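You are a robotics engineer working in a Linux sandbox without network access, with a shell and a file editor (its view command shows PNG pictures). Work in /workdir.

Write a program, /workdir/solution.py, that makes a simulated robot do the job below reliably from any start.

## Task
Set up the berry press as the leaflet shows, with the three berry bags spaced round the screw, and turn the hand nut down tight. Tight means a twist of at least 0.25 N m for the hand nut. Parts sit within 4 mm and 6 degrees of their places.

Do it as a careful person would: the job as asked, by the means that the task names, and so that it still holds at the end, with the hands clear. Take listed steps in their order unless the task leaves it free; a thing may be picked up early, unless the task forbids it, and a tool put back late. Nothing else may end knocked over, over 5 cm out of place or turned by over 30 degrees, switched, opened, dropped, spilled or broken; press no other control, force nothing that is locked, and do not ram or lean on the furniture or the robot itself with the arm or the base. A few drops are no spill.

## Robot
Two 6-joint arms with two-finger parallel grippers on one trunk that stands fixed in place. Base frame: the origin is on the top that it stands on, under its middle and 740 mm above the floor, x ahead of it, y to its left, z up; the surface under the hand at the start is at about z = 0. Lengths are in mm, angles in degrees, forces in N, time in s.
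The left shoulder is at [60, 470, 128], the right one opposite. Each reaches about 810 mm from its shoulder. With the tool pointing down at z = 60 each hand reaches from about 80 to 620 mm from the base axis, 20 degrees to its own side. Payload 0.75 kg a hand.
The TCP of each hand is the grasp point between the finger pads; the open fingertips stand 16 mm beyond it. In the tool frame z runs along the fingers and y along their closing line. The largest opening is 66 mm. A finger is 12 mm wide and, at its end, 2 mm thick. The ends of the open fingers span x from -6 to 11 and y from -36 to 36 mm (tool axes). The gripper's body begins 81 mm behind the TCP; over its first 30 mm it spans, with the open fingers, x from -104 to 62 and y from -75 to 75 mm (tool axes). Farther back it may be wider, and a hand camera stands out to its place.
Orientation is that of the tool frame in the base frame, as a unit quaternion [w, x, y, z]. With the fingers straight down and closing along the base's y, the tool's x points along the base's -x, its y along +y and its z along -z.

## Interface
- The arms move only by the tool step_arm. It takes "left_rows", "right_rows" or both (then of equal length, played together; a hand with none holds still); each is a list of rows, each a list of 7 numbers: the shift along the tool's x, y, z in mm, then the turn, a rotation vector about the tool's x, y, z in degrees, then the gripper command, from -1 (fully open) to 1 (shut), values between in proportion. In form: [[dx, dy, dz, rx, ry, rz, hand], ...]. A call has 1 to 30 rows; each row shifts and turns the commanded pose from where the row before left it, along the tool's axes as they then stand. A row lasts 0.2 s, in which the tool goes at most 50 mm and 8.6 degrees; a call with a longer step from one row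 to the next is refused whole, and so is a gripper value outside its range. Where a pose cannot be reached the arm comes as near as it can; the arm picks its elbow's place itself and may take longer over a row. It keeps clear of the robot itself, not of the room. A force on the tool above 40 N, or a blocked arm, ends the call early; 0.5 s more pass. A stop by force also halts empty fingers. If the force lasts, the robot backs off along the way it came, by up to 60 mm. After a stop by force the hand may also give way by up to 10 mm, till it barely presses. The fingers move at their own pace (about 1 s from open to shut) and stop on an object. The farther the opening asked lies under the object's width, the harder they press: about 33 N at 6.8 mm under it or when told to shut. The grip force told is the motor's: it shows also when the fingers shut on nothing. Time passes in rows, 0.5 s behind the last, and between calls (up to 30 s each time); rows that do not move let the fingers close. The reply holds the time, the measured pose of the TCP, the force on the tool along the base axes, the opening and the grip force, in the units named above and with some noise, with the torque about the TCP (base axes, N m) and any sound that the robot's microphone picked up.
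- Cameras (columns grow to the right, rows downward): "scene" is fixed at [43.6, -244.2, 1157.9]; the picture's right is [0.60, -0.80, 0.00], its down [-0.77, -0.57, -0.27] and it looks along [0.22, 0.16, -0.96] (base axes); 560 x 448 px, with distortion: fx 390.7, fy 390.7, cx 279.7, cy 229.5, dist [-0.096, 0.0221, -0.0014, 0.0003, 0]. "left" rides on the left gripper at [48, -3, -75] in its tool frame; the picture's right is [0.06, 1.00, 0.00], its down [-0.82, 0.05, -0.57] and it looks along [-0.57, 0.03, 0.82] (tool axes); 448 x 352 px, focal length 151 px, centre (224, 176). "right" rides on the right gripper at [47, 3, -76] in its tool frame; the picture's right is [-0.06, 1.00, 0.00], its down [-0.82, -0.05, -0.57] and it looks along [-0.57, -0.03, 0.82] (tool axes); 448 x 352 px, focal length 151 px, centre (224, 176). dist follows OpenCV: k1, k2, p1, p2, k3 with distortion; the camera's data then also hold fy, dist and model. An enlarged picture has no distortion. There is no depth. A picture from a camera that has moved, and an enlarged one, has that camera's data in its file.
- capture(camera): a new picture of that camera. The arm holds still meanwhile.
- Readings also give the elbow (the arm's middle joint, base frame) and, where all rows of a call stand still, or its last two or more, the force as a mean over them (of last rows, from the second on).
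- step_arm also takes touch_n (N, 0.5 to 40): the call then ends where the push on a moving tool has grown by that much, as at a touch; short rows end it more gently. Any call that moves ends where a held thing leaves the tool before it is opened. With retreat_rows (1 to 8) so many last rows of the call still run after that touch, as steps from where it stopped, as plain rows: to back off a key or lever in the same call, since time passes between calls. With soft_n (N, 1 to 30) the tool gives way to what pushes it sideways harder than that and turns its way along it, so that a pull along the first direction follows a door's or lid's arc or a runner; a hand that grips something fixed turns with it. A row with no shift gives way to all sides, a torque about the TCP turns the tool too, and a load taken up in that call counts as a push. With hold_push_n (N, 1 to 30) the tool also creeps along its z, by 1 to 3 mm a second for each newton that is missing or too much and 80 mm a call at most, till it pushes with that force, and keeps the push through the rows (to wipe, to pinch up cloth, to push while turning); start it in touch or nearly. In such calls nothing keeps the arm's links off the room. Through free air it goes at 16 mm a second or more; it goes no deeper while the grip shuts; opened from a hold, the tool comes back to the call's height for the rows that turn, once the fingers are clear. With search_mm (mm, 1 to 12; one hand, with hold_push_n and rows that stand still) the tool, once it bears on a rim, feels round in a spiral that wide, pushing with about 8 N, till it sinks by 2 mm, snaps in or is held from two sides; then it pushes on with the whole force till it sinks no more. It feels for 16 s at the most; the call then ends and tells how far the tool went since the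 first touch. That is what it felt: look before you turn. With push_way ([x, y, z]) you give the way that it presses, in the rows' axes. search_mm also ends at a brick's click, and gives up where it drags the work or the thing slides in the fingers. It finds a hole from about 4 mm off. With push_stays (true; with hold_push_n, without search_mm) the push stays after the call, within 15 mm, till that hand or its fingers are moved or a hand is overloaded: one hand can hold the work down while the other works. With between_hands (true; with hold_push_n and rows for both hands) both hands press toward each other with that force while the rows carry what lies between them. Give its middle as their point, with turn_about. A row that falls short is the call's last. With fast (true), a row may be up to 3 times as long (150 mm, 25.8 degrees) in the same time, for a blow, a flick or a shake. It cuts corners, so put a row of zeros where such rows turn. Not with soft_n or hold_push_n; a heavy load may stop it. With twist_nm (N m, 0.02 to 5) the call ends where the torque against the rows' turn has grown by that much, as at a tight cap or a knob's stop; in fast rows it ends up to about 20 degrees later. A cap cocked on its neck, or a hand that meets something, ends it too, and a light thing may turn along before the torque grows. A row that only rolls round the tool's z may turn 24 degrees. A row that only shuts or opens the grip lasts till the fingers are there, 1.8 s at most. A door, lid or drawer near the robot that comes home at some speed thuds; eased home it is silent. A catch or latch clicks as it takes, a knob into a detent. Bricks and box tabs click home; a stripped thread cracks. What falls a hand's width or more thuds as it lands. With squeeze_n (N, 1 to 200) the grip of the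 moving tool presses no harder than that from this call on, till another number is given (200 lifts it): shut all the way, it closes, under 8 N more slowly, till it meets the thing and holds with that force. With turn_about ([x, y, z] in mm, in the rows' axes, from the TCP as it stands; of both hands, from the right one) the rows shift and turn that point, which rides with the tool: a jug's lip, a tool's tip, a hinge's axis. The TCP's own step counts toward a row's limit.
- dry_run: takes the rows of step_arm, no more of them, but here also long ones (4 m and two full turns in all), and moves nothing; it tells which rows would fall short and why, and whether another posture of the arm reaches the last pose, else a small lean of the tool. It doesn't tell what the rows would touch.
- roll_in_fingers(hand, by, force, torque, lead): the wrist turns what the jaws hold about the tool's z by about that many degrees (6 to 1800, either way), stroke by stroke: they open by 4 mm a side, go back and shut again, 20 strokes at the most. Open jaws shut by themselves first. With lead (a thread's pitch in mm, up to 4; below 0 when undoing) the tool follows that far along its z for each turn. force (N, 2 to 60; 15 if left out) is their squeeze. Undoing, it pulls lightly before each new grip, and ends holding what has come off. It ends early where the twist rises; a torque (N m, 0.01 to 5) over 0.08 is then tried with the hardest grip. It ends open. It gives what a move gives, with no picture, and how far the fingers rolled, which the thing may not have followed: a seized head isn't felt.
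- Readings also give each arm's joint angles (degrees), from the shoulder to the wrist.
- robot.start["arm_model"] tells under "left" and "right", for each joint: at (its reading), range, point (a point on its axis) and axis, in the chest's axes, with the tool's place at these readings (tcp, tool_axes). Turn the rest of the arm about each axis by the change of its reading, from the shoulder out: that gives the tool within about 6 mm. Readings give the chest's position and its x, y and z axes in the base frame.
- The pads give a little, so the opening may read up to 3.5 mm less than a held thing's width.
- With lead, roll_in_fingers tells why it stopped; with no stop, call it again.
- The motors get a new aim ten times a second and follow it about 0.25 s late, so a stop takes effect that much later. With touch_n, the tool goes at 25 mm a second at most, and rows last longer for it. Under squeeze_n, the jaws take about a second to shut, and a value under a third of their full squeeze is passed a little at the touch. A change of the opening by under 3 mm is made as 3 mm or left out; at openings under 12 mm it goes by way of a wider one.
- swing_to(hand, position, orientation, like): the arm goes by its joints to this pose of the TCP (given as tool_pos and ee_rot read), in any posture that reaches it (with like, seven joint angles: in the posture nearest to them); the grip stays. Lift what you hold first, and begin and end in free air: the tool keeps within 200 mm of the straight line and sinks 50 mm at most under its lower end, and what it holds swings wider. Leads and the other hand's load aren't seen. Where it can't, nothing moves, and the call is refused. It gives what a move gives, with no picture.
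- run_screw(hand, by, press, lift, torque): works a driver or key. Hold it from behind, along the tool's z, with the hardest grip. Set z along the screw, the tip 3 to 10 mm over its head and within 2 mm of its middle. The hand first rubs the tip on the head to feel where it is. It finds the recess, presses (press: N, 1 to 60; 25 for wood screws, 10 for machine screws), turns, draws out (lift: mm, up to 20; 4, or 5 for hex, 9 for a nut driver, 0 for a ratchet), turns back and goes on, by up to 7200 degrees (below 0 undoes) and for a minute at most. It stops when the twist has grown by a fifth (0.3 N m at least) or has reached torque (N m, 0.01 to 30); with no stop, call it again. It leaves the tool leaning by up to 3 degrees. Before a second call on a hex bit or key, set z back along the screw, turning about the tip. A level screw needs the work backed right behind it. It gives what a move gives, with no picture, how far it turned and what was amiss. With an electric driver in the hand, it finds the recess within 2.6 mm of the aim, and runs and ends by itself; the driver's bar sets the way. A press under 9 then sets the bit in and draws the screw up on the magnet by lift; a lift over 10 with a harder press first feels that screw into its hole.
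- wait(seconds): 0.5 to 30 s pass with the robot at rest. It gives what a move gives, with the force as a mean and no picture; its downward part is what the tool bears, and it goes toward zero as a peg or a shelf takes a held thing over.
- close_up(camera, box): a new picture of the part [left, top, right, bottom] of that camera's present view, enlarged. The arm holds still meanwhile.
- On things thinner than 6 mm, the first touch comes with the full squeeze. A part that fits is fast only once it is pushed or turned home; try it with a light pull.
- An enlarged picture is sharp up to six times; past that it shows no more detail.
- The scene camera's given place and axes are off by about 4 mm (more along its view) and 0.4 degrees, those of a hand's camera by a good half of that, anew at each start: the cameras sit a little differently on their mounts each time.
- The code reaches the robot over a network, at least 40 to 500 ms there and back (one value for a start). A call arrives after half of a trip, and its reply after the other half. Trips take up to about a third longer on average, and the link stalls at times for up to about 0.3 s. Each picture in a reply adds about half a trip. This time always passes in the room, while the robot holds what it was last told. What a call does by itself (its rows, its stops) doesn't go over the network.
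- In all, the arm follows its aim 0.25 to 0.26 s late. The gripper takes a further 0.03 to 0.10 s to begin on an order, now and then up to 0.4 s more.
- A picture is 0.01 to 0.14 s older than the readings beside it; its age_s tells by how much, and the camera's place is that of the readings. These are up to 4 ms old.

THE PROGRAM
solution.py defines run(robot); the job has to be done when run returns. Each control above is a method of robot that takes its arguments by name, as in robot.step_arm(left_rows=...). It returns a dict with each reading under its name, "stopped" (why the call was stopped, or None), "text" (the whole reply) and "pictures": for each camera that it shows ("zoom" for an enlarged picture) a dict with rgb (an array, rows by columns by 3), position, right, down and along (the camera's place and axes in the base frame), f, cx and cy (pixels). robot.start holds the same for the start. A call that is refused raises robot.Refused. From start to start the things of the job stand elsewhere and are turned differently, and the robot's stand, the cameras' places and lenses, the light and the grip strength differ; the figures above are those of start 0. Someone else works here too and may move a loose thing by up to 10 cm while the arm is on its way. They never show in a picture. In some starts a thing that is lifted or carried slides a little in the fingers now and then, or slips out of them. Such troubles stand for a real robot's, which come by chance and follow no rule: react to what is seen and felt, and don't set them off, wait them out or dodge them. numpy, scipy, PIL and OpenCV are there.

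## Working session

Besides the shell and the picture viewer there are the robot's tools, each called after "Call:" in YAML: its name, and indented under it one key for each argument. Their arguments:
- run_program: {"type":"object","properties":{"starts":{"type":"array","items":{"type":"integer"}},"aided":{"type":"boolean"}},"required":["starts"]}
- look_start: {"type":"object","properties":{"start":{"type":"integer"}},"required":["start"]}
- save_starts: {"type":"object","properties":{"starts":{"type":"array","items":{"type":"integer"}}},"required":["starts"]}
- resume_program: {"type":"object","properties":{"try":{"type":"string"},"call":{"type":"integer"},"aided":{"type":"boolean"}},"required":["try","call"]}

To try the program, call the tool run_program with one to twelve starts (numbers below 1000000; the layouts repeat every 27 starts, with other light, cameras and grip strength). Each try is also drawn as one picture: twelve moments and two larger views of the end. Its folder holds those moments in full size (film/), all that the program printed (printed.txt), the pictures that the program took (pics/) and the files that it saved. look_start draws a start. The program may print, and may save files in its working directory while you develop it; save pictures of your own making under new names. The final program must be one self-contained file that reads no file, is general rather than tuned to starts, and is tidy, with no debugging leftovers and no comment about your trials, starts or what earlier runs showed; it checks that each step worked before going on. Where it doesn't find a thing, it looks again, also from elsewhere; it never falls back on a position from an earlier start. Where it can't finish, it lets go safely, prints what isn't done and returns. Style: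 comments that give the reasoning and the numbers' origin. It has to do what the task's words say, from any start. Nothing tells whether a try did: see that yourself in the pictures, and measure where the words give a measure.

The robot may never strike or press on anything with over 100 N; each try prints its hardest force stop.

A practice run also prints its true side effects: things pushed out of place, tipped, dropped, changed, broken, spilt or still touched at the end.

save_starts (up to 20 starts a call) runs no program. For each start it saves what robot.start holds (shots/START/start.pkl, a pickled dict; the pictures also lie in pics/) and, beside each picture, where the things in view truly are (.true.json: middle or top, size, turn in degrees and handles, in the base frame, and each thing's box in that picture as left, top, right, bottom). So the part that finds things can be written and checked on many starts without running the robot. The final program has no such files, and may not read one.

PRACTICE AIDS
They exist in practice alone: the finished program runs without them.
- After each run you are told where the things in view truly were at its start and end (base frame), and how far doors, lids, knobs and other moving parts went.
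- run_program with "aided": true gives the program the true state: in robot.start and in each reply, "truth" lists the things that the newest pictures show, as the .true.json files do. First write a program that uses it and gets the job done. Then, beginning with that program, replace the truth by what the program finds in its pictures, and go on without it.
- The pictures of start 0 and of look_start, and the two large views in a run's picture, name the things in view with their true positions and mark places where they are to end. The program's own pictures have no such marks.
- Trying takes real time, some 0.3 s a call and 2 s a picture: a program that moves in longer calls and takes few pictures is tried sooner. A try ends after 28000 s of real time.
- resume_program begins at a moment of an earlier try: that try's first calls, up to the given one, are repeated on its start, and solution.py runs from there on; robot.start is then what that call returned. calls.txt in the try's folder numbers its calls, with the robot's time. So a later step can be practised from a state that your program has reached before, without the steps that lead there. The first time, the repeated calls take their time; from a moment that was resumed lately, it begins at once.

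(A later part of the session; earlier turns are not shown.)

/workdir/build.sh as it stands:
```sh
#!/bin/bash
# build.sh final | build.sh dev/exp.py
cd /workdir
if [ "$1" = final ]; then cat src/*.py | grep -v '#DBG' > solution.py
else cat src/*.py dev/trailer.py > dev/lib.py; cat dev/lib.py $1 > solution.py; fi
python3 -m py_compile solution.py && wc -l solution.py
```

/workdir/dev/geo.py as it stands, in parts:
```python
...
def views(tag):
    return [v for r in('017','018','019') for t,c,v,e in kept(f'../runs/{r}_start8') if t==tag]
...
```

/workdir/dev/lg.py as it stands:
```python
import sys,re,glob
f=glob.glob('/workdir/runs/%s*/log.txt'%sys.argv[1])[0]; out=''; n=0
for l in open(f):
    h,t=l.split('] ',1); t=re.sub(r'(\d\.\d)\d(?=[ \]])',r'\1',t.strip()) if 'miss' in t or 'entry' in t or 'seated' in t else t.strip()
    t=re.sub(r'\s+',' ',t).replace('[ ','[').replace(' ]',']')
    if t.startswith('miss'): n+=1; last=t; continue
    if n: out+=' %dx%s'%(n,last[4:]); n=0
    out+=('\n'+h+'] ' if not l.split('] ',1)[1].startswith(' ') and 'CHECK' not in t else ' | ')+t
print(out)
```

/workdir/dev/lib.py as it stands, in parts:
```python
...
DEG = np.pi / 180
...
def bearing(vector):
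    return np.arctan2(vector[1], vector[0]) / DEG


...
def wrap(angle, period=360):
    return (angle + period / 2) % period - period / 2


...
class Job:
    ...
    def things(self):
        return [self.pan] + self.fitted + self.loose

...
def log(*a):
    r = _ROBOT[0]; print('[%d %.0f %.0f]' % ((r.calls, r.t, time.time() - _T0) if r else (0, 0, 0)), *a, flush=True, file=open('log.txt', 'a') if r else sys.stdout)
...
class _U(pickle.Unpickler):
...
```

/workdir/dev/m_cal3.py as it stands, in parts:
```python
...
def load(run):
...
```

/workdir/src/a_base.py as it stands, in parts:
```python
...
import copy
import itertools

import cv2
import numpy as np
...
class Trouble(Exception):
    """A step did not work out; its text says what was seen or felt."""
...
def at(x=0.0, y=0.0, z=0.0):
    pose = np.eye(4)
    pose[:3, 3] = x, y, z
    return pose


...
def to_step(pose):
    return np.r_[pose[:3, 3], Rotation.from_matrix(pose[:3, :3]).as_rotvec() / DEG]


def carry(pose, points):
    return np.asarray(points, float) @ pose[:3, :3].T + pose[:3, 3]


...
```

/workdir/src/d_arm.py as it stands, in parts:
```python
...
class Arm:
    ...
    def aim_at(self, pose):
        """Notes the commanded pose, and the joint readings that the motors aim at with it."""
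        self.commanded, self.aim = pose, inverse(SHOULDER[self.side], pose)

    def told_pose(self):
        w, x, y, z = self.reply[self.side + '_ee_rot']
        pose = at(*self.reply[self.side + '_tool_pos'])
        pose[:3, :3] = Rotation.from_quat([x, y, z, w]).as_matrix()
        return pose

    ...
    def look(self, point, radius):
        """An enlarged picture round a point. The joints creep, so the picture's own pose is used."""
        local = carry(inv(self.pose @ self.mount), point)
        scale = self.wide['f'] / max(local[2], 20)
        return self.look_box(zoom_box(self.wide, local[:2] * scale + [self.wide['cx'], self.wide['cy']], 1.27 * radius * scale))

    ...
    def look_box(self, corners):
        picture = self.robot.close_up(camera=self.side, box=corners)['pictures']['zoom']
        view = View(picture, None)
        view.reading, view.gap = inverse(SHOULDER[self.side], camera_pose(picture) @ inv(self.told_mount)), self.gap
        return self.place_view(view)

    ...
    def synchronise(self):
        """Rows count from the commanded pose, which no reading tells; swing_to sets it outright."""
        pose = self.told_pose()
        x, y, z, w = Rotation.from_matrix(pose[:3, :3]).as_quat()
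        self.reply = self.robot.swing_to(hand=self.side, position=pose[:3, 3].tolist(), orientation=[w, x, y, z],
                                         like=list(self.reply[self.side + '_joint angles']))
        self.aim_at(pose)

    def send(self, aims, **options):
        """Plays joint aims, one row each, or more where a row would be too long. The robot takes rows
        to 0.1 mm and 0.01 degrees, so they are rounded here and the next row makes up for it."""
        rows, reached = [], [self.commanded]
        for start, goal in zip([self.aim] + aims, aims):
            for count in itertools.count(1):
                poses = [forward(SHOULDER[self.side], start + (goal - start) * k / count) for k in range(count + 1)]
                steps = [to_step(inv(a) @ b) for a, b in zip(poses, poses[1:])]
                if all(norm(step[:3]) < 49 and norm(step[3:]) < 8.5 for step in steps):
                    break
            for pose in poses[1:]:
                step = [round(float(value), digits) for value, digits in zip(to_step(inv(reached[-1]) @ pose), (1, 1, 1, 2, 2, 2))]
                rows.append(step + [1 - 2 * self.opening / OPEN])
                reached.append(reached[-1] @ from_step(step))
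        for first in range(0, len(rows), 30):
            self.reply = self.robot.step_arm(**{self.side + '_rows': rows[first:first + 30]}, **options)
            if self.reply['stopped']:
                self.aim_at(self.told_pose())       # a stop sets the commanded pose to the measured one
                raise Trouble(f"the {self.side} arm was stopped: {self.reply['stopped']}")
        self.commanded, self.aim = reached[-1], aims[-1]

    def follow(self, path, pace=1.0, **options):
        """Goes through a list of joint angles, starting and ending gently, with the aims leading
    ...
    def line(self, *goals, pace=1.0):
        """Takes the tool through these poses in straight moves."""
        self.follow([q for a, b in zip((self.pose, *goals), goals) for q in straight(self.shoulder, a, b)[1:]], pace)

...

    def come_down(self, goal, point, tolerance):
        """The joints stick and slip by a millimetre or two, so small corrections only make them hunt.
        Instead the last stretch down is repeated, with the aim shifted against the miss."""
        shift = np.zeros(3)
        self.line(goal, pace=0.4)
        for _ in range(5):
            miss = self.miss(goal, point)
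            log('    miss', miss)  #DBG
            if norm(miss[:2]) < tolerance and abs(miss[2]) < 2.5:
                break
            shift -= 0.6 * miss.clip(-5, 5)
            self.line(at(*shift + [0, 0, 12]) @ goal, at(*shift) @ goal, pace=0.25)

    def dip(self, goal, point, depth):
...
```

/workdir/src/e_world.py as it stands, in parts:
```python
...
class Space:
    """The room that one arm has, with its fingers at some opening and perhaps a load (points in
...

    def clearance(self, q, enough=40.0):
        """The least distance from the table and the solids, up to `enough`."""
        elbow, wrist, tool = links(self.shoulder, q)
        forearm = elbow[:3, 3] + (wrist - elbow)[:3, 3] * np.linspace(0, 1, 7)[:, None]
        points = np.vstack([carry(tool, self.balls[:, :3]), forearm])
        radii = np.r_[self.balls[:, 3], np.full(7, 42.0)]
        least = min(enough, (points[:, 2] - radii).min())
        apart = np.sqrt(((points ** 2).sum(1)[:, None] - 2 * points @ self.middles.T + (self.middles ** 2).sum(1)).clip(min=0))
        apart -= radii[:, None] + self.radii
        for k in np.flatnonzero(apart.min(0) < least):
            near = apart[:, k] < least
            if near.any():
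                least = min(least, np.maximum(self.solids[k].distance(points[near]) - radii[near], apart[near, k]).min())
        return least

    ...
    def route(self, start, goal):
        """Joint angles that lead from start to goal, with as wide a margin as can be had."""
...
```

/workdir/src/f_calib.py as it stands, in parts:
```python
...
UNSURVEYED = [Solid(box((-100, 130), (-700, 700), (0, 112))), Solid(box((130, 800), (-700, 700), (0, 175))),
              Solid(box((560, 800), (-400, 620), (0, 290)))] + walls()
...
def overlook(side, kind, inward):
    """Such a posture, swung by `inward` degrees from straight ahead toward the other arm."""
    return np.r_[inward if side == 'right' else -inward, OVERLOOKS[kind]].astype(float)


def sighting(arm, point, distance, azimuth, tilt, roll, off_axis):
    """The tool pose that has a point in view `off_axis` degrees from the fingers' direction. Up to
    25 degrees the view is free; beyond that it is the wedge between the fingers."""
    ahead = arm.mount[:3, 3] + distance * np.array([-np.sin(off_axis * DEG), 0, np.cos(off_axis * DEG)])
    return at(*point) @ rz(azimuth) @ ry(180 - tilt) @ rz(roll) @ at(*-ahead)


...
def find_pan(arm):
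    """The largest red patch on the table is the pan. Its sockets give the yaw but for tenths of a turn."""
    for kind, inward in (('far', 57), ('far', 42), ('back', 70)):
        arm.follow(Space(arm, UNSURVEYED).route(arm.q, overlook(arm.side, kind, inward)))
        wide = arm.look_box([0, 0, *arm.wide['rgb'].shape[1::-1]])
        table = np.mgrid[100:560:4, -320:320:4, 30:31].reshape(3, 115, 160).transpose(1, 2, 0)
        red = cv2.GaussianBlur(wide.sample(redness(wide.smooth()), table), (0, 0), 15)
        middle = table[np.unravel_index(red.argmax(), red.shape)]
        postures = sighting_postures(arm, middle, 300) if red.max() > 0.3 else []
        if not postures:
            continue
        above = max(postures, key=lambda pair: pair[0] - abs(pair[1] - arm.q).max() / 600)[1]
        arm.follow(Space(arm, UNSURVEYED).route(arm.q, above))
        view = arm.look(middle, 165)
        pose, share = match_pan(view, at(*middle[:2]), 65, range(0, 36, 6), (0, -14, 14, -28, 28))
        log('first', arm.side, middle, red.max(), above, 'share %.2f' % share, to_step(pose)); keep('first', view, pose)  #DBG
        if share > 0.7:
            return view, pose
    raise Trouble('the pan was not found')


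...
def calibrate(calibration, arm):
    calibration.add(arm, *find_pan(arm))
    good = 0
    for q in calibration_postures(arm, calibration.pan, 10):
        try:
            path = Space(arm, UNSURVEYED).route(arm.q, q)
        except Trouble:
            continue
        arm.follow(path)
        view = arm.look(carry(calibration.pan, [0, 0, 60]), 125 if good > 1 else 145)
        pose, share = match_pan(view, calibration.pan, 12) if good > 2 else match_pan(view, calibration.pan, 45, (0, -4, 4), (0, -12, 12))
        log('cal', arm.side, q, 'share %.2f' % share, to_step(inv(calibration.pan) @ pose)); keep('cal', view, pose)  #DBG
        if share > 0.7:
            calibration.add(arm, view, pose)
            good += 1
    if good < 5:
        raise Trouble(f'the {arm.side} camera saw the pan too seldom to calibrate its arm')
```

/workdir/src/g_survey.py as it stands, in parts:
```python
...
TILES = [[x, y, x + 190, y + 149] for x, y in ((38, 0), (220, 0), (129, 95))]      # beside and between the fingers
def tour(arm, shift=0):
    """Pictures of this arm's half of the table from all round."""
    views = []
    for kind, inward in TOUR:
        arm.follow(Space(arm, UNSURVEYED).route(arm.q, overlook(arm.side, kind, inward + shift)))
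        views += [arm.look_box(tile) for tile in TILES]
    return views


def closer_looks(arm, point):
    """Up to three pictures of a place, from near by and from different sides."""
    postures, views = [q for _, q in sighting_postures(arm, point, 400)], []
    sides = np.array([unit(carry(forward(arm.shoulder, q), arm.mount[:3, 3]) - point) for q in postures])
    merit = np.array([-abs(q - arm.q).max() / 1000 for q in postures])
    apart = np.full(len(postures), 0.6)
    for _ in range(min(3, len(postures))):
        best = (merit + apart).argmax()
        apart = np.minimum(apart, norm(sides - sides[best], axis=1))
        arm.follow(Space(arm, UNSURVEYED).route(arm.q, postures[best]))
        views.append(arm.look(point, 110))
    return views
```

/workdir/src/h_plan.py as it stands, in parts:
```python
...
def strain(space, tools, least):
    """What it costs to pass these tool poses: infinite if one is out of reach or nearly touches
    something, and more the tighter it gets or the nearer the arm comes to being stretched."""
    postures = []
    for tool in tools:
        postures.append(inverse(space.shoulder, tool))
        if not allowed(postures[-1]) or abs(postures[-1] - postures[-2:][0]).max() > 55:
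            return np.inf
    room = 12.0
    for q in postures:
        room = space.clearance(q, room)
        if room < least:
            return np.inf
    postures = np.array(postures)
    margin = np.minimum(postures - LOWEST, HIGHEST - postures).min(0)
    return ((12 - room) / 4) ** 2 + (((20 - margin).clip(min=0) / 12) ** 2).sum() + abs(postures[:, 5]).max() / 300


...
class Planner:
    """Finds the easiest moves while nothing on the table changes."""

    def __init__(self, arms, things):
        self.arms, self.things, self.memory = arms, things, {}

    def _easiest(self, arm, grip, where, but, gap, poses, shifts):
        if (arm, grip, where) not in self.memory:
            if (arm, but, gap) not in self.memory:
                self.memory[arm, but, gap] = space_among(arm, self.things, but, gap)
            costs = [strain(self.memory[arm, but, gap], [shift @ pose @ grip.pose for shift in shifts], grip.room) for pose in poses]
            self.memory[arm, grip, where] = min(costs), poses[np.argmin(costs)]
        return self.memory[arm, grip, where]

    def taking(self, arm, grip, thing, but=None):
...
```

```bash
cd /workdir; python3 dev/lg.py 040_start11 | cut -c1-2500 | grep -A3 "MOVE nut" | cut -c1-2500; python3 dev/lg.py 040_start12 | grep "MOVE nut" | cut -c1-1500;  python3 dev/lg.py 040_start2 | grep "MOVE nut" | cut -c1-1500; python3 dev/lg.py 040_start18 | grep "MOVE nut" | cut -c1-1500; for s in 1 3 4 7; do python3 dev/lg.py 039_start$s | grep "MOVE nut" | cut -c1-1000; done
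```

```text
[731 1026 1142] MOVE nut [345. -175. 13.] right ([0, 0, 17], 0, 28) 0 4.1 False | found 0.90 [-0.4 0.17 -1.1 0. 0.02 0.18] 1x [-0.2 0.4 0.1] | gap 57.2 32.5 [0.13 0.59 -0.26] | in hand 0.85 [0.55 1. -1.49 0.12 0.27 0.3] | in hand 0.84 [0.03 0. -0.05 0.02 -0.03 0.02] | pan 0.00 0 [0. 0. 0.] 2x [-0.1 -0.1 7.8] | entry [0.0 0.4 -0.7]
[747 1049 1170] MISHAP the right arm was stopped: stopped in row 3 (right hand): the force on the tool passed its limit at 40 N (the readings are from after the stop); the commanded pose is now the measured one
[852 1138 1275] survey 3 of 3 []
[852 1138 1276] things leaflet [634. 100. 129.] rack [368. 266. 13.] nut [131. -230. 13.]
[852 1138 1276] MOVE nut [131. -230. 13.] right ([0, 0, 17], 0, 28) 0 4.2 False | found 0.91 [-0.84 -0.02 -0.97 0.01 0.04 -0.5] 2x [0.8 -0.7 0.6] | gap 57.4 33.1 [0.91 -0.83 0.38] | in hand 0.87 [2.69 1.02 6.06 -0.28 -3.29 -0.27] | in hand 0.86 [-0.06 -0.01 0.01 -0.04 0.13 0.03] | pan 0.00 0 [0. 0. 0.] 3x [-0.3 -0.2 6.4] | entry [-1.7 -0.1 -2.8] | seated [-1.8 -0.0 -0.1] | found 0.92 [0.26 1.01 -0.3 0.01 0.13 0.41] | CHECKPOINT 17 874 | found 0.87 [0.22 -0.82 -0.33 0.04 0.09 0.48] 1x [0.5 -0.1 -2.0] | gap 57.2 32.5 [-0.68 0.11 -2.78] | found 0.86 [0.28 -0.79 -0.14 0.16 -0.32 -0.93] | gap 57.4 33.2 [-0.26 -0.51 1.24] | found 0.90 [0.01 -0.56 -0.08 0.09 0.01 -2.15] | gap 57.9 33.0 [-0.38 -0.45 0.82] | found 0.88 [0.29 -0.61 0.11 0.08 0.08 -3.04] | gap 57.9 33.0 [-0.34 -0.68 -0.3] | found 0.84 [0.24 -0.68 -0.23 -0.15 -0.15 -3.75] | gap 57.9 32.5 [-0.62 -0.53 0.26] | found 0.89 [0.16 -0.75 0.08 0.07 -0.18 -3.07] | gap 57.9 32.2 [-0.47 -0.36 0.14] | found 0.87 [0.01 -0.9 -0.09 0.02 -0.18 -3.03] | gap 57.9 32.6 [-0.59 0.12 0.31] | found 0.86 [-0.03 -0.86 0.22 -0.13 0.05 -4.] | gap 57.9 32.6 [-0.66 -0.14 -1.14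] | found 0.88 [0.31 -0.75 0.06 0.05 0.09 -3.69] | gap 57.9 32.7 [-0.41 -0.15 0.69] | found 0.88 [0.17 -0.84 -0.23 -0.01 -0.11 -4.78] | gap 58.1 33.0 [-0.12 -0.75 0.51] | found 0.84 [0.21 -0.96 0.12 -0.22 -0.06 -4.17] | gap 57.9 33.1 [-0.12 -0.86 -0.22] | found 0.88 [0.27 -0.51 -0.17 0.02 -0.01 -3.77] | gap 57.9 32.9 [-0.45 -0.15 -0.19] | found 0.87 [0.42 -0.67 -0.17 -0.09 -0.11 -3.84] | gap 57.9 33.3 [-0.32 -0.16 0.58] | found 0.83 [0.19 -0.78 0.28 -0.18 -0.14 -3.85] | gap 57.9 32.8 [-0.22 -0.43 -0.] | found 0.84 [0.11 -0.67 -0.03 -0.24 -0.12 -3.76] | gap 57.9 32.8 [-0.24 -0.35 0.2] | found 0.86 [0.17 -0.75 -0.11 -0.21 0.07 -3.8] | gap 57.9 32.9 [-0.22 -0.67 0.2] | found 0.86 [0.06 -0.93 0.11 0.06 -0.27 -3.15] | gap 57.6 33.0 [-0.07 -1.55 0.56] | found 0.88 [0.26 -0.78 0.02 0.01 0.06 -2.78] | gap 57.6 33.1 [-0.43 -0.87 0.93] | found 0.87 [0.36 -0.8 -0.08 -0.21 0.1 -2.71] | gap 57.6 33.2 [-0.28 -1.18 0.68] | found 0.89 [0.27 -0.69 -0.02 0.12 0.09 -1.73] | gap 57.6 33.2 [-0.28 -0.88 0.79] | found 0.87 [0.13 -0.82 -0.01 0.03 0.1 -2.03] | gap 57.6 32.8 [-0. -0.84 0.48] | found 0.89 [0.36 -0.75 -0. 0.03 0.08 -2.22] | gap 57.6 32.7 [-0.2 -0.98 0.68] | found 0.87 [0.37 -0.84 -0.05 0.04 -0.02 -2.22] | gap 57.6 33.1 [-0.06 -1.2 0.1] | found 0.86 [0.32 -1. -0.03 -0.06 -0.03 -2.08] | gap 57.6 32.9 [-0.55 -0.4 0.92] | stop the right arm was stopped: stopped in row 4 (r
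[1007 1496 1943] END True 3
[605 1119 1182] MOVE nut [156. 0. 12.] left ([0, 0, 17], 0, 0) 0 0.5 False | found 0.82 [-0.26 -0.23 0.61 0.03 -0.06 0.26] 1x [-0.0 -0.8 -0.3] | gap 57.4 28.7 [-0.14 -0.54 -0.85] | in hand 0.87 [0.67 0.12 -0.51 -0.03 -0.91 0.06] | in hand 0.83 [0.09 -0.02 -0.17 0.08 -0.26 -0.09] | pan 0.00 0 [0. -0. 0.] 2x [0.4 -0.4 8.8] | entry [0.7 -0.3 -1.9] | seated [0.8 -0.2 0.5] | found 0.83 [-0.46 -0.11 0.31 0.05 0. -0.24] | CHECKPOINT 17 625 | found 0.84 [-0.43 -0. 0.26 0.02 0. -0.25] 1x [0.8 -0.4 -0.7] | gap 57.4 28.8 [0.28 -0.45 -1.23] | found 0.86 [-0.55 -0.01 -0.25 -0.03 0.18 0.22] | gap 57.4 28.8 [-0.03 -0.14 1.23] | found 0.87 [-0.32 -0.02 0.31 -0.1 0.18 -0.04] | gap 57.4 29.1 [-0.95 -0.23 1.02] | found 0.88 [-0.67 -0.24 -0.08 0.02 0.28 0.41] | gap 57.4 29.1 [-2.04 0.06 1.09] | found 0.89 [-0.7 -0.03 0.05 -0.12 0.16 -0.2] | gap 57.4 28.6 [-0.31 -0.25 0.45] | found 0.87 [-0.75 -0.03 0.06 -0.08 0.2 -0.29] | gap 57.4 28.6 [-0.41 -0.13 0.3] | found 0.87 [-0.35 0.01 -0.15 -0.09 0.24 0.11] | gap 57.4 28.7 [0.38 -0.16 1.03] | found 0.84 [-0.66 0.2 0.02 -0.03 0.28 0.19] | gap 57.4 28.8 [-1.65 0.19 0.21] | found 0.87 [-0.76 0.12 -0.06 -0.12 0.27 0.07] | gap 57.4 28.5 [-0.11 0.17 1.98] | found 0.85 [-0.5 0.31 0.11 -0.09 0.21 0.12] | gap 57.4 28.6 [-0.85 0.2 1.37] | found 0.84 [-0.61 0.25 -0.05 -0.07 0.2 0.03] | gap 57.4 28.6 [-1.34 0.11 1.93] | found 0.82 [-0.93 0.26 -0.08 -0.02 0.17 0.11] | gap 57.4 28.8 [-0.25 -0.02 0.99] | found 0.87 [-0.84 0.07 0. -0.02 0.25 0.54] | gap 57.4 28.8 [-1.
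[583 1003 1086] MOVE nut [219. -123. 12.] left ([0, 0, 17], 0, 28) 0 4.3 False | found 0.89 [-0.18 0.47 0.57 0.06 -0.04 0.55] 2x [0.1 0.6 -1.3] | gap 57.3 32.5 [-0.2 0.33 -2.03] | in hand 0.90 [-1.24 -0.16 -1.93 0.2 -0.54 -0.02] | in hand 0.90 [-0.03 -0.03 0.04 0.06 -0.11 0.01] | pan 0.55 6 [-0.02 0.34 0.19] 1x [-0.5 0.2 7.4] | entry [-0.6 0.2 -2.5] | seated [-0.7 0.3 0.1] | found 0.87 [-0.34 0.04 -0.16 0.09 -0.03 0.01] | CHECKPOINT 17 604 | found 0.91 [-0.13 0.39 -0.15 0.05 0.09 0.05] 1x [-1.0 -1.1 -1.3] | gap 57.3 33.0 [-0.67 0.52 -1.75] | found 0.91 [-0.15 0.51 0.16 0.05 -0.07 -0.82] | gap 57.4 32.7 [-0.57 0.3 -0.02] | found 0.91 [-0.38 0.48 -0.11 0.05 -0.04 -0.83] | gap 57.4 32.2 [-0.17 0.51 0.28] | found 0.87 [0.07 0.15 -0.13 -0.07 -0.11 -1.82] | gap 57.4 32.5 [-0.77 0.49 0.31] | found 0.88 [-0.17 0.34 0.04 -0.11 -0.08 -1.62] | gap 57.4 32.7 [-0.97 0.28 -0.34] | found 0.87 [-0.11 0.48 -0.12 -0.11 -0.08 -1.76] | gap 57.4 32.3 [0.13 0.4 0.86] | found 0.87 [-0.05 0.27 -0.11 -0.08 -0.08 -1.69] | gap 57.6 32.7 [0.01 0.23 0.57] | found 0.88 [-0.16 0.24 0.18 -0.17 -0.22 -2.38] | gap 57.4 32.3 [-0.69 0.39 -0.22] | found 0.87 [-0.02 0.29 0.03 -0.1 -0.07 -2.25] | gap 57.4 32.8 [-0.77 0.4 0.04] | found 0.88 [-0.48 0.41 -0.07 -0.15 -0.09 -2.35] | gap 57.4 33.1 [-0.49 0.21 -0.11] | found 0.88 [-0.19 0.4 0.16 -0.12 -0.06 -2.15] | gap 57.4 32.6 [-0.09 0.41 0.02] | found 0.88 [-0.02 0.33 -0.03 -0.09 -0.07 -2.18] | gap 57.4 32.4 [-1.19 0.19 0.44] | found 0.88 [-0.21 0.18 -0.12 -0.08 -0.0
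[627 990 1020] MOVE nut [173. -93. 12.] left ([0, 0, 17], 0, 28) 0 5.1 False | found 0.90 [-0.4 -0.29 0.08 0.04 -0.11 -0.29] 1x [-0.6 -0.3 -0.2] | gap 57.2 33.1 [-0.69 -0.07 -1.52] | in hand 0.90 [-0.73 0.13 -1.64 -0.17 -0.16 -0.13] | in hand 0.93 [0.01 0.01 -0.02 -0.05 -0.11 -0.] | pan 0.00 0 [0. 0. 0.] 1x [-0.2 0.3 6.3] | entry [-1.0 -0.0 -2.7] | seated [-1.0 -0.0 -0.3] | found 0.88 [-0.75 -0.22 -0.22 -0. 0.11 -0.22] | CHECKPOINT 17 647 | found 0.88 [-0.49 -0.07 -0.17 0.04 -0.06 -0.17] 2x [0.4 0.9 0.] | gap 57.2 32.8 [-0.1 -0.12 -0.27] | found 0.93 [-0.6 0.17 -0.1 0.06 -0.09 -0.1] | gap 57.4 32.7 [-0.11 -0.1 0.71] | found 0.93 [-0.57 0.1 -0.18 0.01 -0.13 -0.82] | gap 57.4 32.2 [-0.92 -0.27 1.49] | found 0.96 [-0.4 -0.07 0.21 -0. -0.08 -1.32] | gap 57.4 32.9 [0.27 -0.18 0.97] | found 0.92 [-0.45 -0.19 0.11 0.07 -0.05 -0.91] | gap 57.4 32.6 [-1.11 -0.34 0.24] | found 0.91 [-0.41 -0.16 -0.25 -0.14 -0.09 -1.75] | gap 57.4 32.5 [-0.74 -0.11 0.62] | found 0.92 [-0.79 -0.3 0.08 -0.12 -0.02 -1.8] | gap 57.4 32.6 [-0.34 -0.1 0.41] | found 0.90 [-0.91 -0.04 0.19 -0.11 0.01 -1.67] | gap 57.4 33.2 [-0.25 -0.16 -0.09] | found 0.93 [-0.67 -0.05 0.05 0.08 -0.01 -1.1] | gap 57.4 33.0 [-0.82 -0.4 0.57] | found 0.91 [-0.55 -0.04 -0.39 0. -0.11 -1.58] | gap 57.4 32.6 [-0.94 -0.1 0.24] | found 0.91 [-0.5 0.11 0.31 -0.1 -0.18 -1.78] | gap 57.6 32.3 [-0.64 -0.2 0.02] | found 0.90 [-0.57 -0.05 -0.32 -0.07 -0.05 -1.74] | gap 57.4 32.8 [0.37 -0.25 0.55] | found 0.91 [-0.44 -0.26 0.19 -0.12 -0.06 -1
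[585 779 799] MOVE nut [125. -65. 12.] left ([0, 0, 17], 0, 28) 0 4.4 False | found 0.88 [-0.71 0.15 0.31 0.05 -0.04 0.9] 1x [-0.3 -0.3 -1.1] | gap 57.6 25.0 [-0.3 -0.48 -2.2] | in hand 0.91 [0.37 0.03 -2.13 -0.12 0.09 -0.14] | pan 0.00 0 [-0. 0. 0.] 3x [-0.1 0.5 6.1] | entry [-0.6 0.3 -3.4] | seated [-0.6 0.3 -0.7] | found 0.86 [-0.64 0.28 -0.11 0.17 -0.05 -0.54] | CHECKPOINT 17 605 | found 0.92 [-0.3 0.3 -0.56 0.12 0.08 -0.2] 2x [0.6 -0.1 -1.3] | gap 57.6 24.8 [0.55 0.2 -2.23] | found 0.92 [-0.77 0.39 0.24 0.1 -0.1 0.03] | gap 57.4 24.4 [-1. 0.44 -0.96] | found 0.92 [-0.56 0.31 -0.11 0.11 -0.04 -0.52] | gap 57.6 24.4 [-0.61 0.24 -0.55] | found 0.93 [-0.52 0.4 0.08 -0.01 -0.2 -0.59] | gap 57.6 24.9 [-0.77 0.32 -0.52] | found 0.89 [-0.13 0.35 0.18 -0.23 -0.16 -0.91] | gap 57.4 24.9 [-0.81 0.25 -1.29] | found 0.92 [-0.41 0.51 -0.23 0.02 -0.18 -0.51] | gap 57.4 24.4 [-0.66 0.43 -1.07] | found 0.93 [-0.49 0.22 0.12 0.1 -0.05 -0.09] | gap 57.4 24.1 [-0.98 0.41 -0.82] | found 0.89 [-0.34 0.
[1142 1465 1598] MOVE nut [137. -31. 13.] left ([0, 0, 17], 0, 0) 0 0.7 False | found 0.83 [-0.49 -0.73 0.26 -0.04 -0.06 -0.04] 1x [-0.1 -0.6 -0.2] | gap 57.4 28.5 [-0.21 -0.15 -1.79] | in hand 0.87 [-0.22 -0.17 -1.76 -0.04 -0.14 -0.26] | pan 0.00 0 [0. 0. 0.] 1x [0.2 -0.2 4.2] | entry [-0.1 -0.0 -2.7] | seated [-0.0 0.0 -0.1] | found 0.82 [-0.08 0.03 -0.02 0.07 0.04 0.52] | CHECKPOINT 17 1160 | found 0.82 [-0.27 0.03 0.06 -0.03 -0.03 0.34] 1x [0.8 0.1 -1.3] | gap 57.4 29.0 [0.46 0.26 -1.22] | found 0.86 [-0.55 -0.01 -0.16 -0.05 0.15 0.36] | gap 57.4 28.5 [-0.38 0.19 2.41] | found 0.89 [-0.25 -0.09 -0. -0.04 0.05 0.27] | gap 57.4 28.7 [1.43 0.17 1.44] | found 0.83 [-0.62 -0.15 0.04 -0.07 0.12 -0.88] | gap 57.4 28.8 [-0.65 0.2 2.2] | found 0.89 [-0.54 -0.13 0.16 -0.02 0.08 -0.3] | gap 57.4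 29.3 [0.44 0.28 0.83] | found 0.89 [-0.57 -0.09 -0.04 -0.07 0.07 -0.79] | gap 57.4 29.4 [0.24 0.3 2.27] | found 0.89 [-0.5 -0.02 -0.13 -0.07 0.16 -1.18] | gap 57.4 28.8 [-0.5 0.32 0.78] | found 0.93 [
[459 808 802] MOVE nut [574. -126. 13.] right ([0, 0, 17], 0, 21) 0 3.6 False | found 0.92 [-1.48 0.61 -1.05 -0.02 0.18 0.11] 3x [1.1 0.6 1.2] | gap 57.5 23.9 [0.34 -1.32 -2.62] | in hand 0.88 [-0.7 0.2 -2.27 -0.25 -0.65 0.26] | pan 0.00 0 [0. 0. 0.] 3x [-0.3 -0.5 5.9] | entry [0.6 0.3 -4.5] | seated [0.5 0.5 -1.9] | found 0.92 [-0.33 0.58 -0.39 -0.06 0.22 0.61] | CHECKPOINT 17 480 | found 0.89 [-0.44 0.33 0.01 -0.07 -0.25 0.74] 1x [0.6 -0.1 -1.3] | gap 57.5 23.7 [1.18 -0.87 -1.83] | found 0.89 [-0.2 0.21 -0.42 -0.04 0.1 -0.62] | gap 57.5 23.8 [1.09 -0.37 0.82] | found 0.85 [-0.22 0.15 -0.09 -0.07 0.03 -0.72] | gap 57.6 23.6 [0.99 -0.24 0.5] | found 0.88 [-0.37 0.18 0.03 -0.13 0.04 -1.36] | gap 57.8 23.7 [1.11 -0.55 0.27] | found 0.88 [0.09 0.09 -0.06 0.02 -0.01 -1.44] | gap 57.8 23.9 [1.09 -0.76 0.33] | found 0.90 [-0.13 0.14 0.09 -0.22 0.06 -1.37] | gap 57.8 23.9 [1.18 -0.54 0.93] | found 0.85 [-0.35 0.23 -0.06 -0.17 0.03 -1.86] | gap 57.8 24.0 [1. -0.15 0.89] | found 0.89 [-0.15 0.1
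[494 859 884] MOVE nut [84. -114. 13.] right ([0, 0, 17], 0, 0) 0 1.2 False | found 0.86 [-0.23 0.34 -0.29 0.19 -0.09 0.06] 1x [-0.4 0.4 0.1] | gap 57.4 25.9 [-0.32 0.47 -0.58] | in hand 0.87 [-0.77 1. -0.8 0.25 -0.6 0.31] | pan 0.00 0 [0. 0. 0.] 3x [-0.3 0.2 5.9] | entry [0.1 -1.1 -5.2] | seated [0.3 -1.0 -2.5] | found 0.85 [-0.1 0.26 0.1 0.11 -0.01 1.92] | CHECKPOINT 17 514 | found 0.87 [-0.2 -0.11 -0.06 -0.03 0.04 1.85] 1x [-0.4 0.9 0.5] | gap 57.4 26.3 [-0.15 1.03 0.58] | found 0.84 [-0.35 -0.18 -0.01 -0.06 -0.24 -0.27] | gap 57.4 25.8 [0.38 0.42 3.] | found 0.82 [-0.25 -0.17 0.05 -0.05 -0.08 -0.2] | gap 57.4 26.2 [0.15 0.82 3.13] | found 0.84 [0.17 -0.21 -0.26 0.02 0.01 -1.22] | gap 57.4 25.8 [0.2 0.52 2.81] | found 0.86 [0.02 -0.23 0.31 -0.13 -0.09 -1.75] | gap 57.4 25.9 [0.49 -0.02 2.79] | found 0.86 [-0.24 -0.2 0.05 -0.13 -0.43 -1.35] | gap 57.8 26.4 [0.3 0.12 2.93] | found 0.84 [-0.36 -0.07 0.11 0.01 0.06 -1.72] | gap 57.8 26.1 [0.08 0.68 2.91] | found 0.85 [-0.15 -0.12 -0.17 
```

```bash
cd /workdir; cat > dev/stat.py <<'EOF'
import sys,re,glob,numpy as np
np.set_printoptions(precision=1,suppress=True,linewidth=200)
D={}
for pat in sys.argv[1:]:
  for f in sorted(glob.glob('/workdir/runs/%s*/log.txt'%pat)):
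    kind=None; seated=None
    for l in open(f):
        t=l.split('] ',1)[-1]
        if t.startswith('MOVE'): kind=t.split()[1]; seated=None
        v=re.findall(r'\[([^\]]*)\]',t)
        if t.strip().startswith('seated'): seated=np.array(v[0].split(),float)
        elif t.strip().startswith('found') and seated is not None and v:
            D.setdefault(kind,[]).append((f.split('/')[-2],np.r_[seated,np.array(v[0].split(),float)[:3]])); seated=None
for k,rows in D.items():
    a=np.array([r for _,r in rows]); xy=np.hypot(a[:,0],a[:,1]); fxy=np.hypot(a[:,3],a[:,4])
    print(k,len(a),'seated xy',np.percentile(xy,[50,90,100]),'z',np.percentile(a[:,2],[0,10,50,90,100]),'found xy',np.percentile(fxy,[50,90,100]),'z',np.percentile(a[:,5],[0,10,50,90,100]))
    for (n,r),x,y in zip(rows,xy,fxy):
        if x>2.5 or abs(r[2])>2.8 or y>2.5: print('    ',n,r)
EOF
python3 dev/stat.py 039 040
```

```text
plate 10 seated xy [0.7 1.2 1.7] z [-0.4 -0.2  0.5  1.   1.2] found xy [0.9 1.1 1.2] z [0.5 0.6 0.9 1.2 1.3]
bag 32 seated xy [1.2 2.  3.8] z [-3.1 -0.5  0.4  1.2  2.2] found xy [1.5 3.3 8.4] z [0.  0.6 1.3 2.9 4.6]
     039_start7 [ 0.7 -0.8 -3.1  0.1 -1.3  1.2]
     040_start11 [ 0.3  1.8  0.1  1.1 -2.6  1.7]
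     040_start13 [-0.5  1.7  2.2  3.6 -0.5  1.5]
     040_start13 [-2.  -3.2 -0.3 -8.  -2.8  4.6]
     040_start13 [-0.6  1.2  0.8  3.   1.4  1. ]
     040_start2 [ 1.5 -1.5  0.3  3.5  1.6  0.7]
     040_start8 [ 0.7  0.9  0.9  2.3 -2.1  1.2]
stave 96 seated xy [0.6 1.3 4.4] z [-1.   0.2  1.   1.6 25.1] found xy [0.5 1.  1.5] z [-0.7  0.5  1.6  2.2  3.1]
     040_start8 [ 3.9 -2.1 25.1  1.2  0.9 -0.3]
hoop 8 seated xy [0.7 1.1 1.1] z [-1.3 -1.  -0.1  1.2  1.4] found xy [1.7 2.4 2.6] z [-1.8 -0.8 -0.   0.4  0.5]
     039_start4 [ 0.2  1.1  1.1 -2.3 -1.1  0.4]
ram 8 seated xy [0.6 0.9 1.1] z [0.1 0.2 0.6 1.  1.2] found xy [0.9 1.3 1.5] z [0.2 0.3 0.5 0.7 0.8]
nut 8 seated xy [0.8 1.3 1.9] z [-2.5 -2.1 -0.2  0.3  0.6] found xy [0.6 0.9 1. ] z [-0.4 -0.3 -0.1  0.2  0.3]
```

```bash
cd /workdir; ./build.sh dev/x_none.py; cat > dev/t_true.py <<'EOF'
import sys,glob,os
sys.path.insert(0,'/workdir/dev')
from lib import *
import lib
for pat in sys.argv[1:]:
  for run in sorted(glob.glob('/workdir/runs/%s*'%pat)):
    out=[]
    for ck in ('04','05','06','07','08'):
        f=run+'/ck_%s.pkl'%ck
        if not os.path.exists(f): continue
        calls,t,truth,state=lib._U(open(f,'rb')).load()
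        pan=[t for t in truth if t['name']=='press pan']
        if not pan: continue
        pan=pan[0]; d=(pan['yaw']-90)*DEG; u=np.array([np.cos(d),np.sin(d)]); axis=np.array(pan['centre'][:2])-10*u
        for b in truth:
            if 'bag' in b['name'] and norm(b['centre'][:2]-axis)<60:
                v=b['centre'][:2]-axis; a=bearing(v)-(pan['yaw']-90); k=round(a/120)
                out.append((k%3,round(norm(v)-35.5,1),round(wrap(a,120)*DEG*35.5,1)))
        if len(set(o[0] for o in out))==3: break
    print(run[-12:], sorted({o[0]:o for o in out}.values()))
EOF
python3 dev/t_true.py 039 040 2>&1 | sed 's/np.float64//g'
```

```text
1794 solution.py
s/039_start1 [(0, (-0.5), (0.0)), (1, (1.2), (-0.4)), (2, (-0.5), (-0.6))]
s/039_start3 [(0, (0.5), (1.9)), (1, (-0.9), (-0.3)), (2, (-0.2), (0.8))]
s/039_start4 [(0, (0.5), (0.5)), (1, (-1.7), (-0.5)), (2, (-0.3), (0.1))]
s/039_start7 [(0, (1.5), (0.0)), (1, (0.0), (1.5)), (2, (-1.9), (-0.2))]
/040_start11 [(0, (-1.5), (0.0)), (1, (1.9), (2.5)), (2, (0.0), (-1.5))]
/040_start12 [(0, (0.5), (1.0)), (1, (-0.5), (0.6)), (2, (-1.0), (0.3))]
/040_start13 []
/040_start18 [(0, (-0.5), (0.1)), (1, (-0.8), (2.0)), (2, (-0.0), (0.7))]
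s/040_start2 [(0, (0.5), (1.3)), (1, (1.2), (-1.8)), (2, (-0.4), (0.1))]
s/040_start8 [(0, (-0.5), (1.5)), (1, (0.4), (3.0)), (2, (1.5), (-1.0))]
```

```bash
cd /workdir; grep -h "MISHAP" runs/0*/log.txt | sed 's/^\[[^]]*\] //' | cut -c1-150 | sort | uniq -c | sort -rn; grep -B4 "left the tool" runs/0*/log.txt | cut -c1-220
```

```text
     10 MISHAP no stave is found that an arm can bring to its place
      7 MISHAP no bag is found that an arm can bring to its place
      3 MISHAP the bag is off its place and will be set anew
      2 MISHAP the plate is not seen where it should be
      1 MISHAP the stave is not seen where it should be
      1 MISHAP the right arm was stopped: stopped in row 6 (right hand): the held thing left the tool; the commanded pose is now the measured one
      1 MISHAP the right arm was stopped: stopped in row 5 (right hand): the held thing left the tool; the commanded pose is now the measured one
      1 MISHAP the right arm was stopped: stopped in row 3 (right hand): the force on the tool passed its limit at 40 N (the readings are from after the stop)
      1 MISHAP the ram has slipped in the fingers
      1 MISHAP the left arm was stopped: stopped in row 6 (left hand): the held thing left the tool; the commanded pose is now the measured one
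      1 MISHAP the left arm was stopped: stopped in row 5 (left hand): the force on the tool passed its limit at 40 N (the readings are from after the stop); 
      1 MISHAP the fingers shut to 0 mm on the bag
      1 MISHAP no free way for the arm
runs/039_start3/log.txt-[576 727 831] MOVE stave [179. 568.  55.] left ([0, 0, 79], 90, 0) 0 3.4 False
runs/039_start3/log.txt-[578 733 836]   found 0.93 [ 0.46 -0.21  0.29 -0.   -0.12 -0.03] T[ 0  0 -2]
runs/039_start3/log.txt-[580 736 838]     miss [1.36 0.87 2.48]
runs/039_start3/log.txt-[581 737 839]   gap 12.9 29.2 [1.08 0.72 1.47]
runs/039_start3/log.txt:[582 740 841] MISHAP the left arm was stopped: stopped in row 6 (left hand): the held thing left the tool; the commanded pose is now the measured one
--
runs/040_start11/log.txt-[583 866 953] MOVE hoop [ 135. -285.    7.] right ([23.0, -70.0, 12.0], -162, 0) 0 11.4 False
runs/040_start11/log.txt-[586 875 960]   found 0.85 [ 0.17  0.24  1.    0.03  0.11 -0.37] T[5 3 0]
runs/040_start11/log.txt-[588 878 962]     miss [0.24 1.98 2.36]
runs/040_start11/log.txt-[589 879 963]   gap 3.3 33.0 [0.03 1.33 1.08]
runs/040_start11/log.txt:[590 881 965] MISHAP the right arm was stopped: stopped in row 5 (right hand): the held thing left the tool; the commanded pose is now the measured one
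--
runs/040_start13/log.txt-[440 721 866]     miss [ 9.89  6.1  29.85]
runs/040_start13/log.txt-[441 723 869]     miss [ 6.43  4.45 29.54]
runs/040_start13/log.txt-[442 725 873]     miss [ 2.01  2.96 29.17]
runs/040_start13/log.txt-[443 728 876]     miss [-6.04  4.02 27.  ]
runs/040_start13/log.txt:[444 730 880] MISHAP the right arm was stopped: stopped in row 6 (right hand): the held thing left the tool; the commanded pose is now the measured one
```

```bash
cd /workdir; cp -r src dev/src_040; python3 - <<'EOF'
import re
def sub(path, old, new, n=1):
    s=open(path).read(); assert s.count(old)>=1, (path, old); assert n==0 or s.count(old)==n, (path, old, s.count(old)); open(path,'w').write(s.replace(old,new))
# ---- arm
sub('src/d_arm.py', """            if self.reply['stopped']:
                self.aim_at(self.told_pose())       # a stop sets the commanded pose to the measured one
                raise Trouble(f"the {self.side} arm was stopped: {self.reply['stopped']}")
""", """            if self.reply['stopped'] or 'out of reach' in self.reply['text']:
                self.aim_at(self.told_pose())       # a stop sets the commanded pose to the measured one
                raise Trouble(f"the {self.side} arm was stopped: {self.reply['stopped'] or 'out of reach'}")
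""")
sub('src/d_arm.py', """        self.reply = self.robot.swing_to(hand=self.side, position=pose[:3, 3].tolist(), orientation=[w, x, y, z],
                                         like=list(self.reply[self.side + '_joint angles']))
        self.aim_at(pose)
""", """        with suppress(self.robot.Refused):
            self.reply = self.robot.swing_to(hand=self.side, position=pose[:3, 3].tolist(), orientation=[w, x, y, z],
                                             like=list(self.reply[self.side + '_joint angles']))
            self.aim_at(pose)
""")
sub('src/a_base.py', "import itertools\n", "import itertools\nfrom contextlib import suppress\n")
sub('src/d_arm.py', """            if norm(miss[:2]) < tolerance and abs(miss[2]) < 2.5:
                break
            shift -= 0.6 * miss.clip(-5, 5)
            self.line(at(*shift + [0, 0, 12]) @ goal, at(*shift) @ goal, pace=0.25)
""", """            if norm(miss[:2]) < 2 + count / 4 and abs(miss[2]) < 2.5 + count / 4:
                return
            if miss[2] > 9:     # far more than the joints ever stick
                break
            shift -= 0.6 * miss.clip(-5, 5)
        raise Trouble(f'the {self.side} hand does not get down to its grip')
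""")
sub('src/d_arm.py', """    def come_down(self, goal, point, tolerance):""", """    def come_down(self, goal, point):""")
sub('src/d_arm.py', """        shift = np.zeros(3)
        self.line(goal, pace=0.4)
        for _ in range(5):
            miss = self.miss(goal, point)
""", """        shift = np.zeros(3)
        for count in range(7):
            if count:
                self.line(at(*shift + [0, 0, 12]) @ goal, at(*shift) @ goal, pace=0.25)
            else:
                self.line(goal, pace=0.4)
            miss = self.miss(goal, point)
""")
# ---- world
sub('src/e_world.py', """    def clearance(self, q, enough=40.0):
        \"\"\"The least distance from the table and the solids, up to `enough`.\"\"\"
""", """    def elbow_room(self, tool):
        \"\"\"The robot lets its gripper come no nearer to its own base than 175 to 200 mm, as dry runs tell.\"\"\"
        return norm(carry(tool, [0, 0, -90]) - [*self.shoulder[:2, 3], 60]) - 180

    def clearance(self, q, enough=40.0):
        \"\"\"The least distance from the table and the solids, up to `enough`.\"\"\"
""")
sub('src/e_world.py', "least = min(enough, (points[:, 2] - radii).min())", "least = min(enough, (points[:, 2] - radii).min(), max(self.elbow_room(tool), 3))")
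# ---- planner
sub('src/h_plan.py', """    return ((12 - room) / 4) ** 2 + (((20 - margin).clip(min=0) / 12) ** 2).sum() + abs(postures[:, 5]).max() / 300
""", """    crowding = max(0, 25 - min(space.elbow_room(tool) for tool in tools))
    return ((12 - room) / 4) ** 2 + (crowding / 8) ** 2 + (((20 - margin).clip(min=0) / 12) ** 2).sum() + abs(postures[:, 5]).max() / 300
""")
sub('src/h_plan.py', """    \"\"\"Finds the easiest moves while nothing on the table changes.\"\"\"

    def __init__(self, arms, things):
        self.arms, self.things, self.memory = arms, things, {}
""", """    \"\"\"Finds the easiest moves while nothing on the table changes. It shuns the tool poses that have failed.\"\"\"

    def __init__(self, arms, things, failures=()):
        self.arms, self.things, self.failures, self.memory = arms, things, failures, {}
""")
sub('src/h_plan.py', """            costs = [strain(self.memory[arm, but, gap], [shift @ pose @ grip.pose for shift in shifts], grip.room) for pose in poses]
""", """            costs = [strain(self.memory[arm, but, gap], [shift @ pose @ grip.pose for shift in shifts], grip.room)
                     + 8 * sum(who is arm and norm(to_step(inv(tool) @ pose @ grip.pose)) < 22 for who, tool in self.failures)
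                     for pose in poses]
""")
# ---- looking
sub('src/f_calib.py', """def sighting(arm, point""", """def go_looking(arm, q):
    \"\"\"Takes the arm to a posture above all things. Tells whether it got there: if not, other views will do.\"\"\"
    try:
        arm.follow(Space(arm, UNSURVEYED).route(arm.q, q))
    except Trouble as trouble:
        log('NO LOOK', trouble, q)  #DBG
        arm.synchronise()
        return False
    return True


def sighting(arm, point""")
sub('src/f_calib.py', """        arm.follow(Space(arm, UNSURVEYED).route(arm.q, overlook(arm.side, kind, inward)))
        wide =""", """        go_looking(arm, overlook(arm.side, kind, inward))
        wide =""")
sub('src/f_calib.py', """        arm.follow(Space(arm, UNSURVEYED).route(arm.q, above))
""", """        go_looking(arm, above)
""")
sub('src/f_calib.py', """        try:
            path = Space(arm, UNSURVEYED).route(arm.q, q)
        except Trouble:
            continue
        arm.follow(path)
""", """        if not go_looking(arm, q):
            continue
""")
sub('src/g_survey.py', """        arm.follow(Space(arm, UNSURVEYED).route(arm.q, overlook(arm.side, kind, inward + shift)))
        views += [arm.look_box(tile) for tile in TILES]
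""", """        if go_looking(arm, overlook(arm.side, kind, inward + shift)):
            views += [arm.look_box(tile) for tile in TILES]
""")
sub('src/g_survey.py', """        arm.follow(Space(arm, UNSURVEYED).route(arm.q, postures[best]))
        views.append(arm.look(point, 110))
""", """        if go_looking(arm, postures[best]):
            views.append(arm.look(point, 110))
""")
EOF
grep -n "def come_down" -A22 src/d_arm.py; grep -h "miss\|gap" runs/039*/log.txt runs/040_start{2,11,12,18}/log.txt | awk '/miss/{n++; next} /gap/{c[n]++; n=0} END{for(k in c) print k, c[k]}' | sort -n | head -3;  python3 - <<'EOF'
import glob,re,numpy as np
first=[];cnt=[]
for f in glob.glob('/workdir/runs/039*/log.txt')+glob.glob('/workdir/runs/040*/log.txt'):
    L=[l.split('] ',1)[1].strip() for l in open(f) if '] ' in l]
    for i,l in enumerate(L):
        if l.startswith('gap'):
            j=i-1;ms=[]
            while L[j].startswith('miss'): ms.insert(0,np.array(re.findall(r'\[([^\]]*)\]',L[j])[0].split(),float)); j-=1
            if ms: first.append(ms[0]); cnt.append(len(ms))
first=np.array(first); print(np.bincount(cnt)); print(np.percentile(first[:,2],[0,1,10,50,90,98,100])); print(np.sort(first[:,2])[-8:])
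EOF
```

```text
189:    def come_down(self, goal, point):
190-        """The joints stick and slip by a millimetre or two, so small corrections only make them hunt.
191-        Instead the last stretch down is repeated, with the aim shifted against the miss."""
192-        shift = np.zeros(3)
193-        for count in range(7):
194-            if count:
195-                self.line(at(*shift + [0, 0, 12]) @ goal, at(*shift) @ goal, pace=0.25)
196-            else:
197-                self.line(goal, pace=0.4)
198-            miss = self.miss(goal, point)
199-            log('    miss', miss)  #DBG
200-            if norm(miss[:2]) < 2 + count / 4 and abs(miss[2]) < 2.5 + count / 4:
201-                return
202-            if miss[2] > 9:     # far more than the joints ever stick
203-                break
204-            shift -= 0.6 * miss.clip(-5, 5)
205-        raise Trouble(f'the {self.side} hand does not get down to its grip')
206-
207-    def dip(self, goal, point, depth):
208-        """Takes a point down through the place where the goal has it, to within a millimetre. A dying
209-        shake settles the other joints till the shoulder's arc leads there; then the shoulder alone moves."""
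210-        mouth, shift = carry(goal, point), np.zeros(3)
211-        down = np.array([0, 1, 0, 0, 0, 0]) / norm((mouth - self.shoulder[:3, 3])[:2]) / DEG      # by 1 mm
0 184
1 10
2 44
[  0 138  33   3   1   2]
[-4.96   -4.3208 -2.226   0.86    2.336   2.8296 14.02  ]
[ 2.75  2.76  2.79  2.82  2.84  2.85  3.07 14.02]
```

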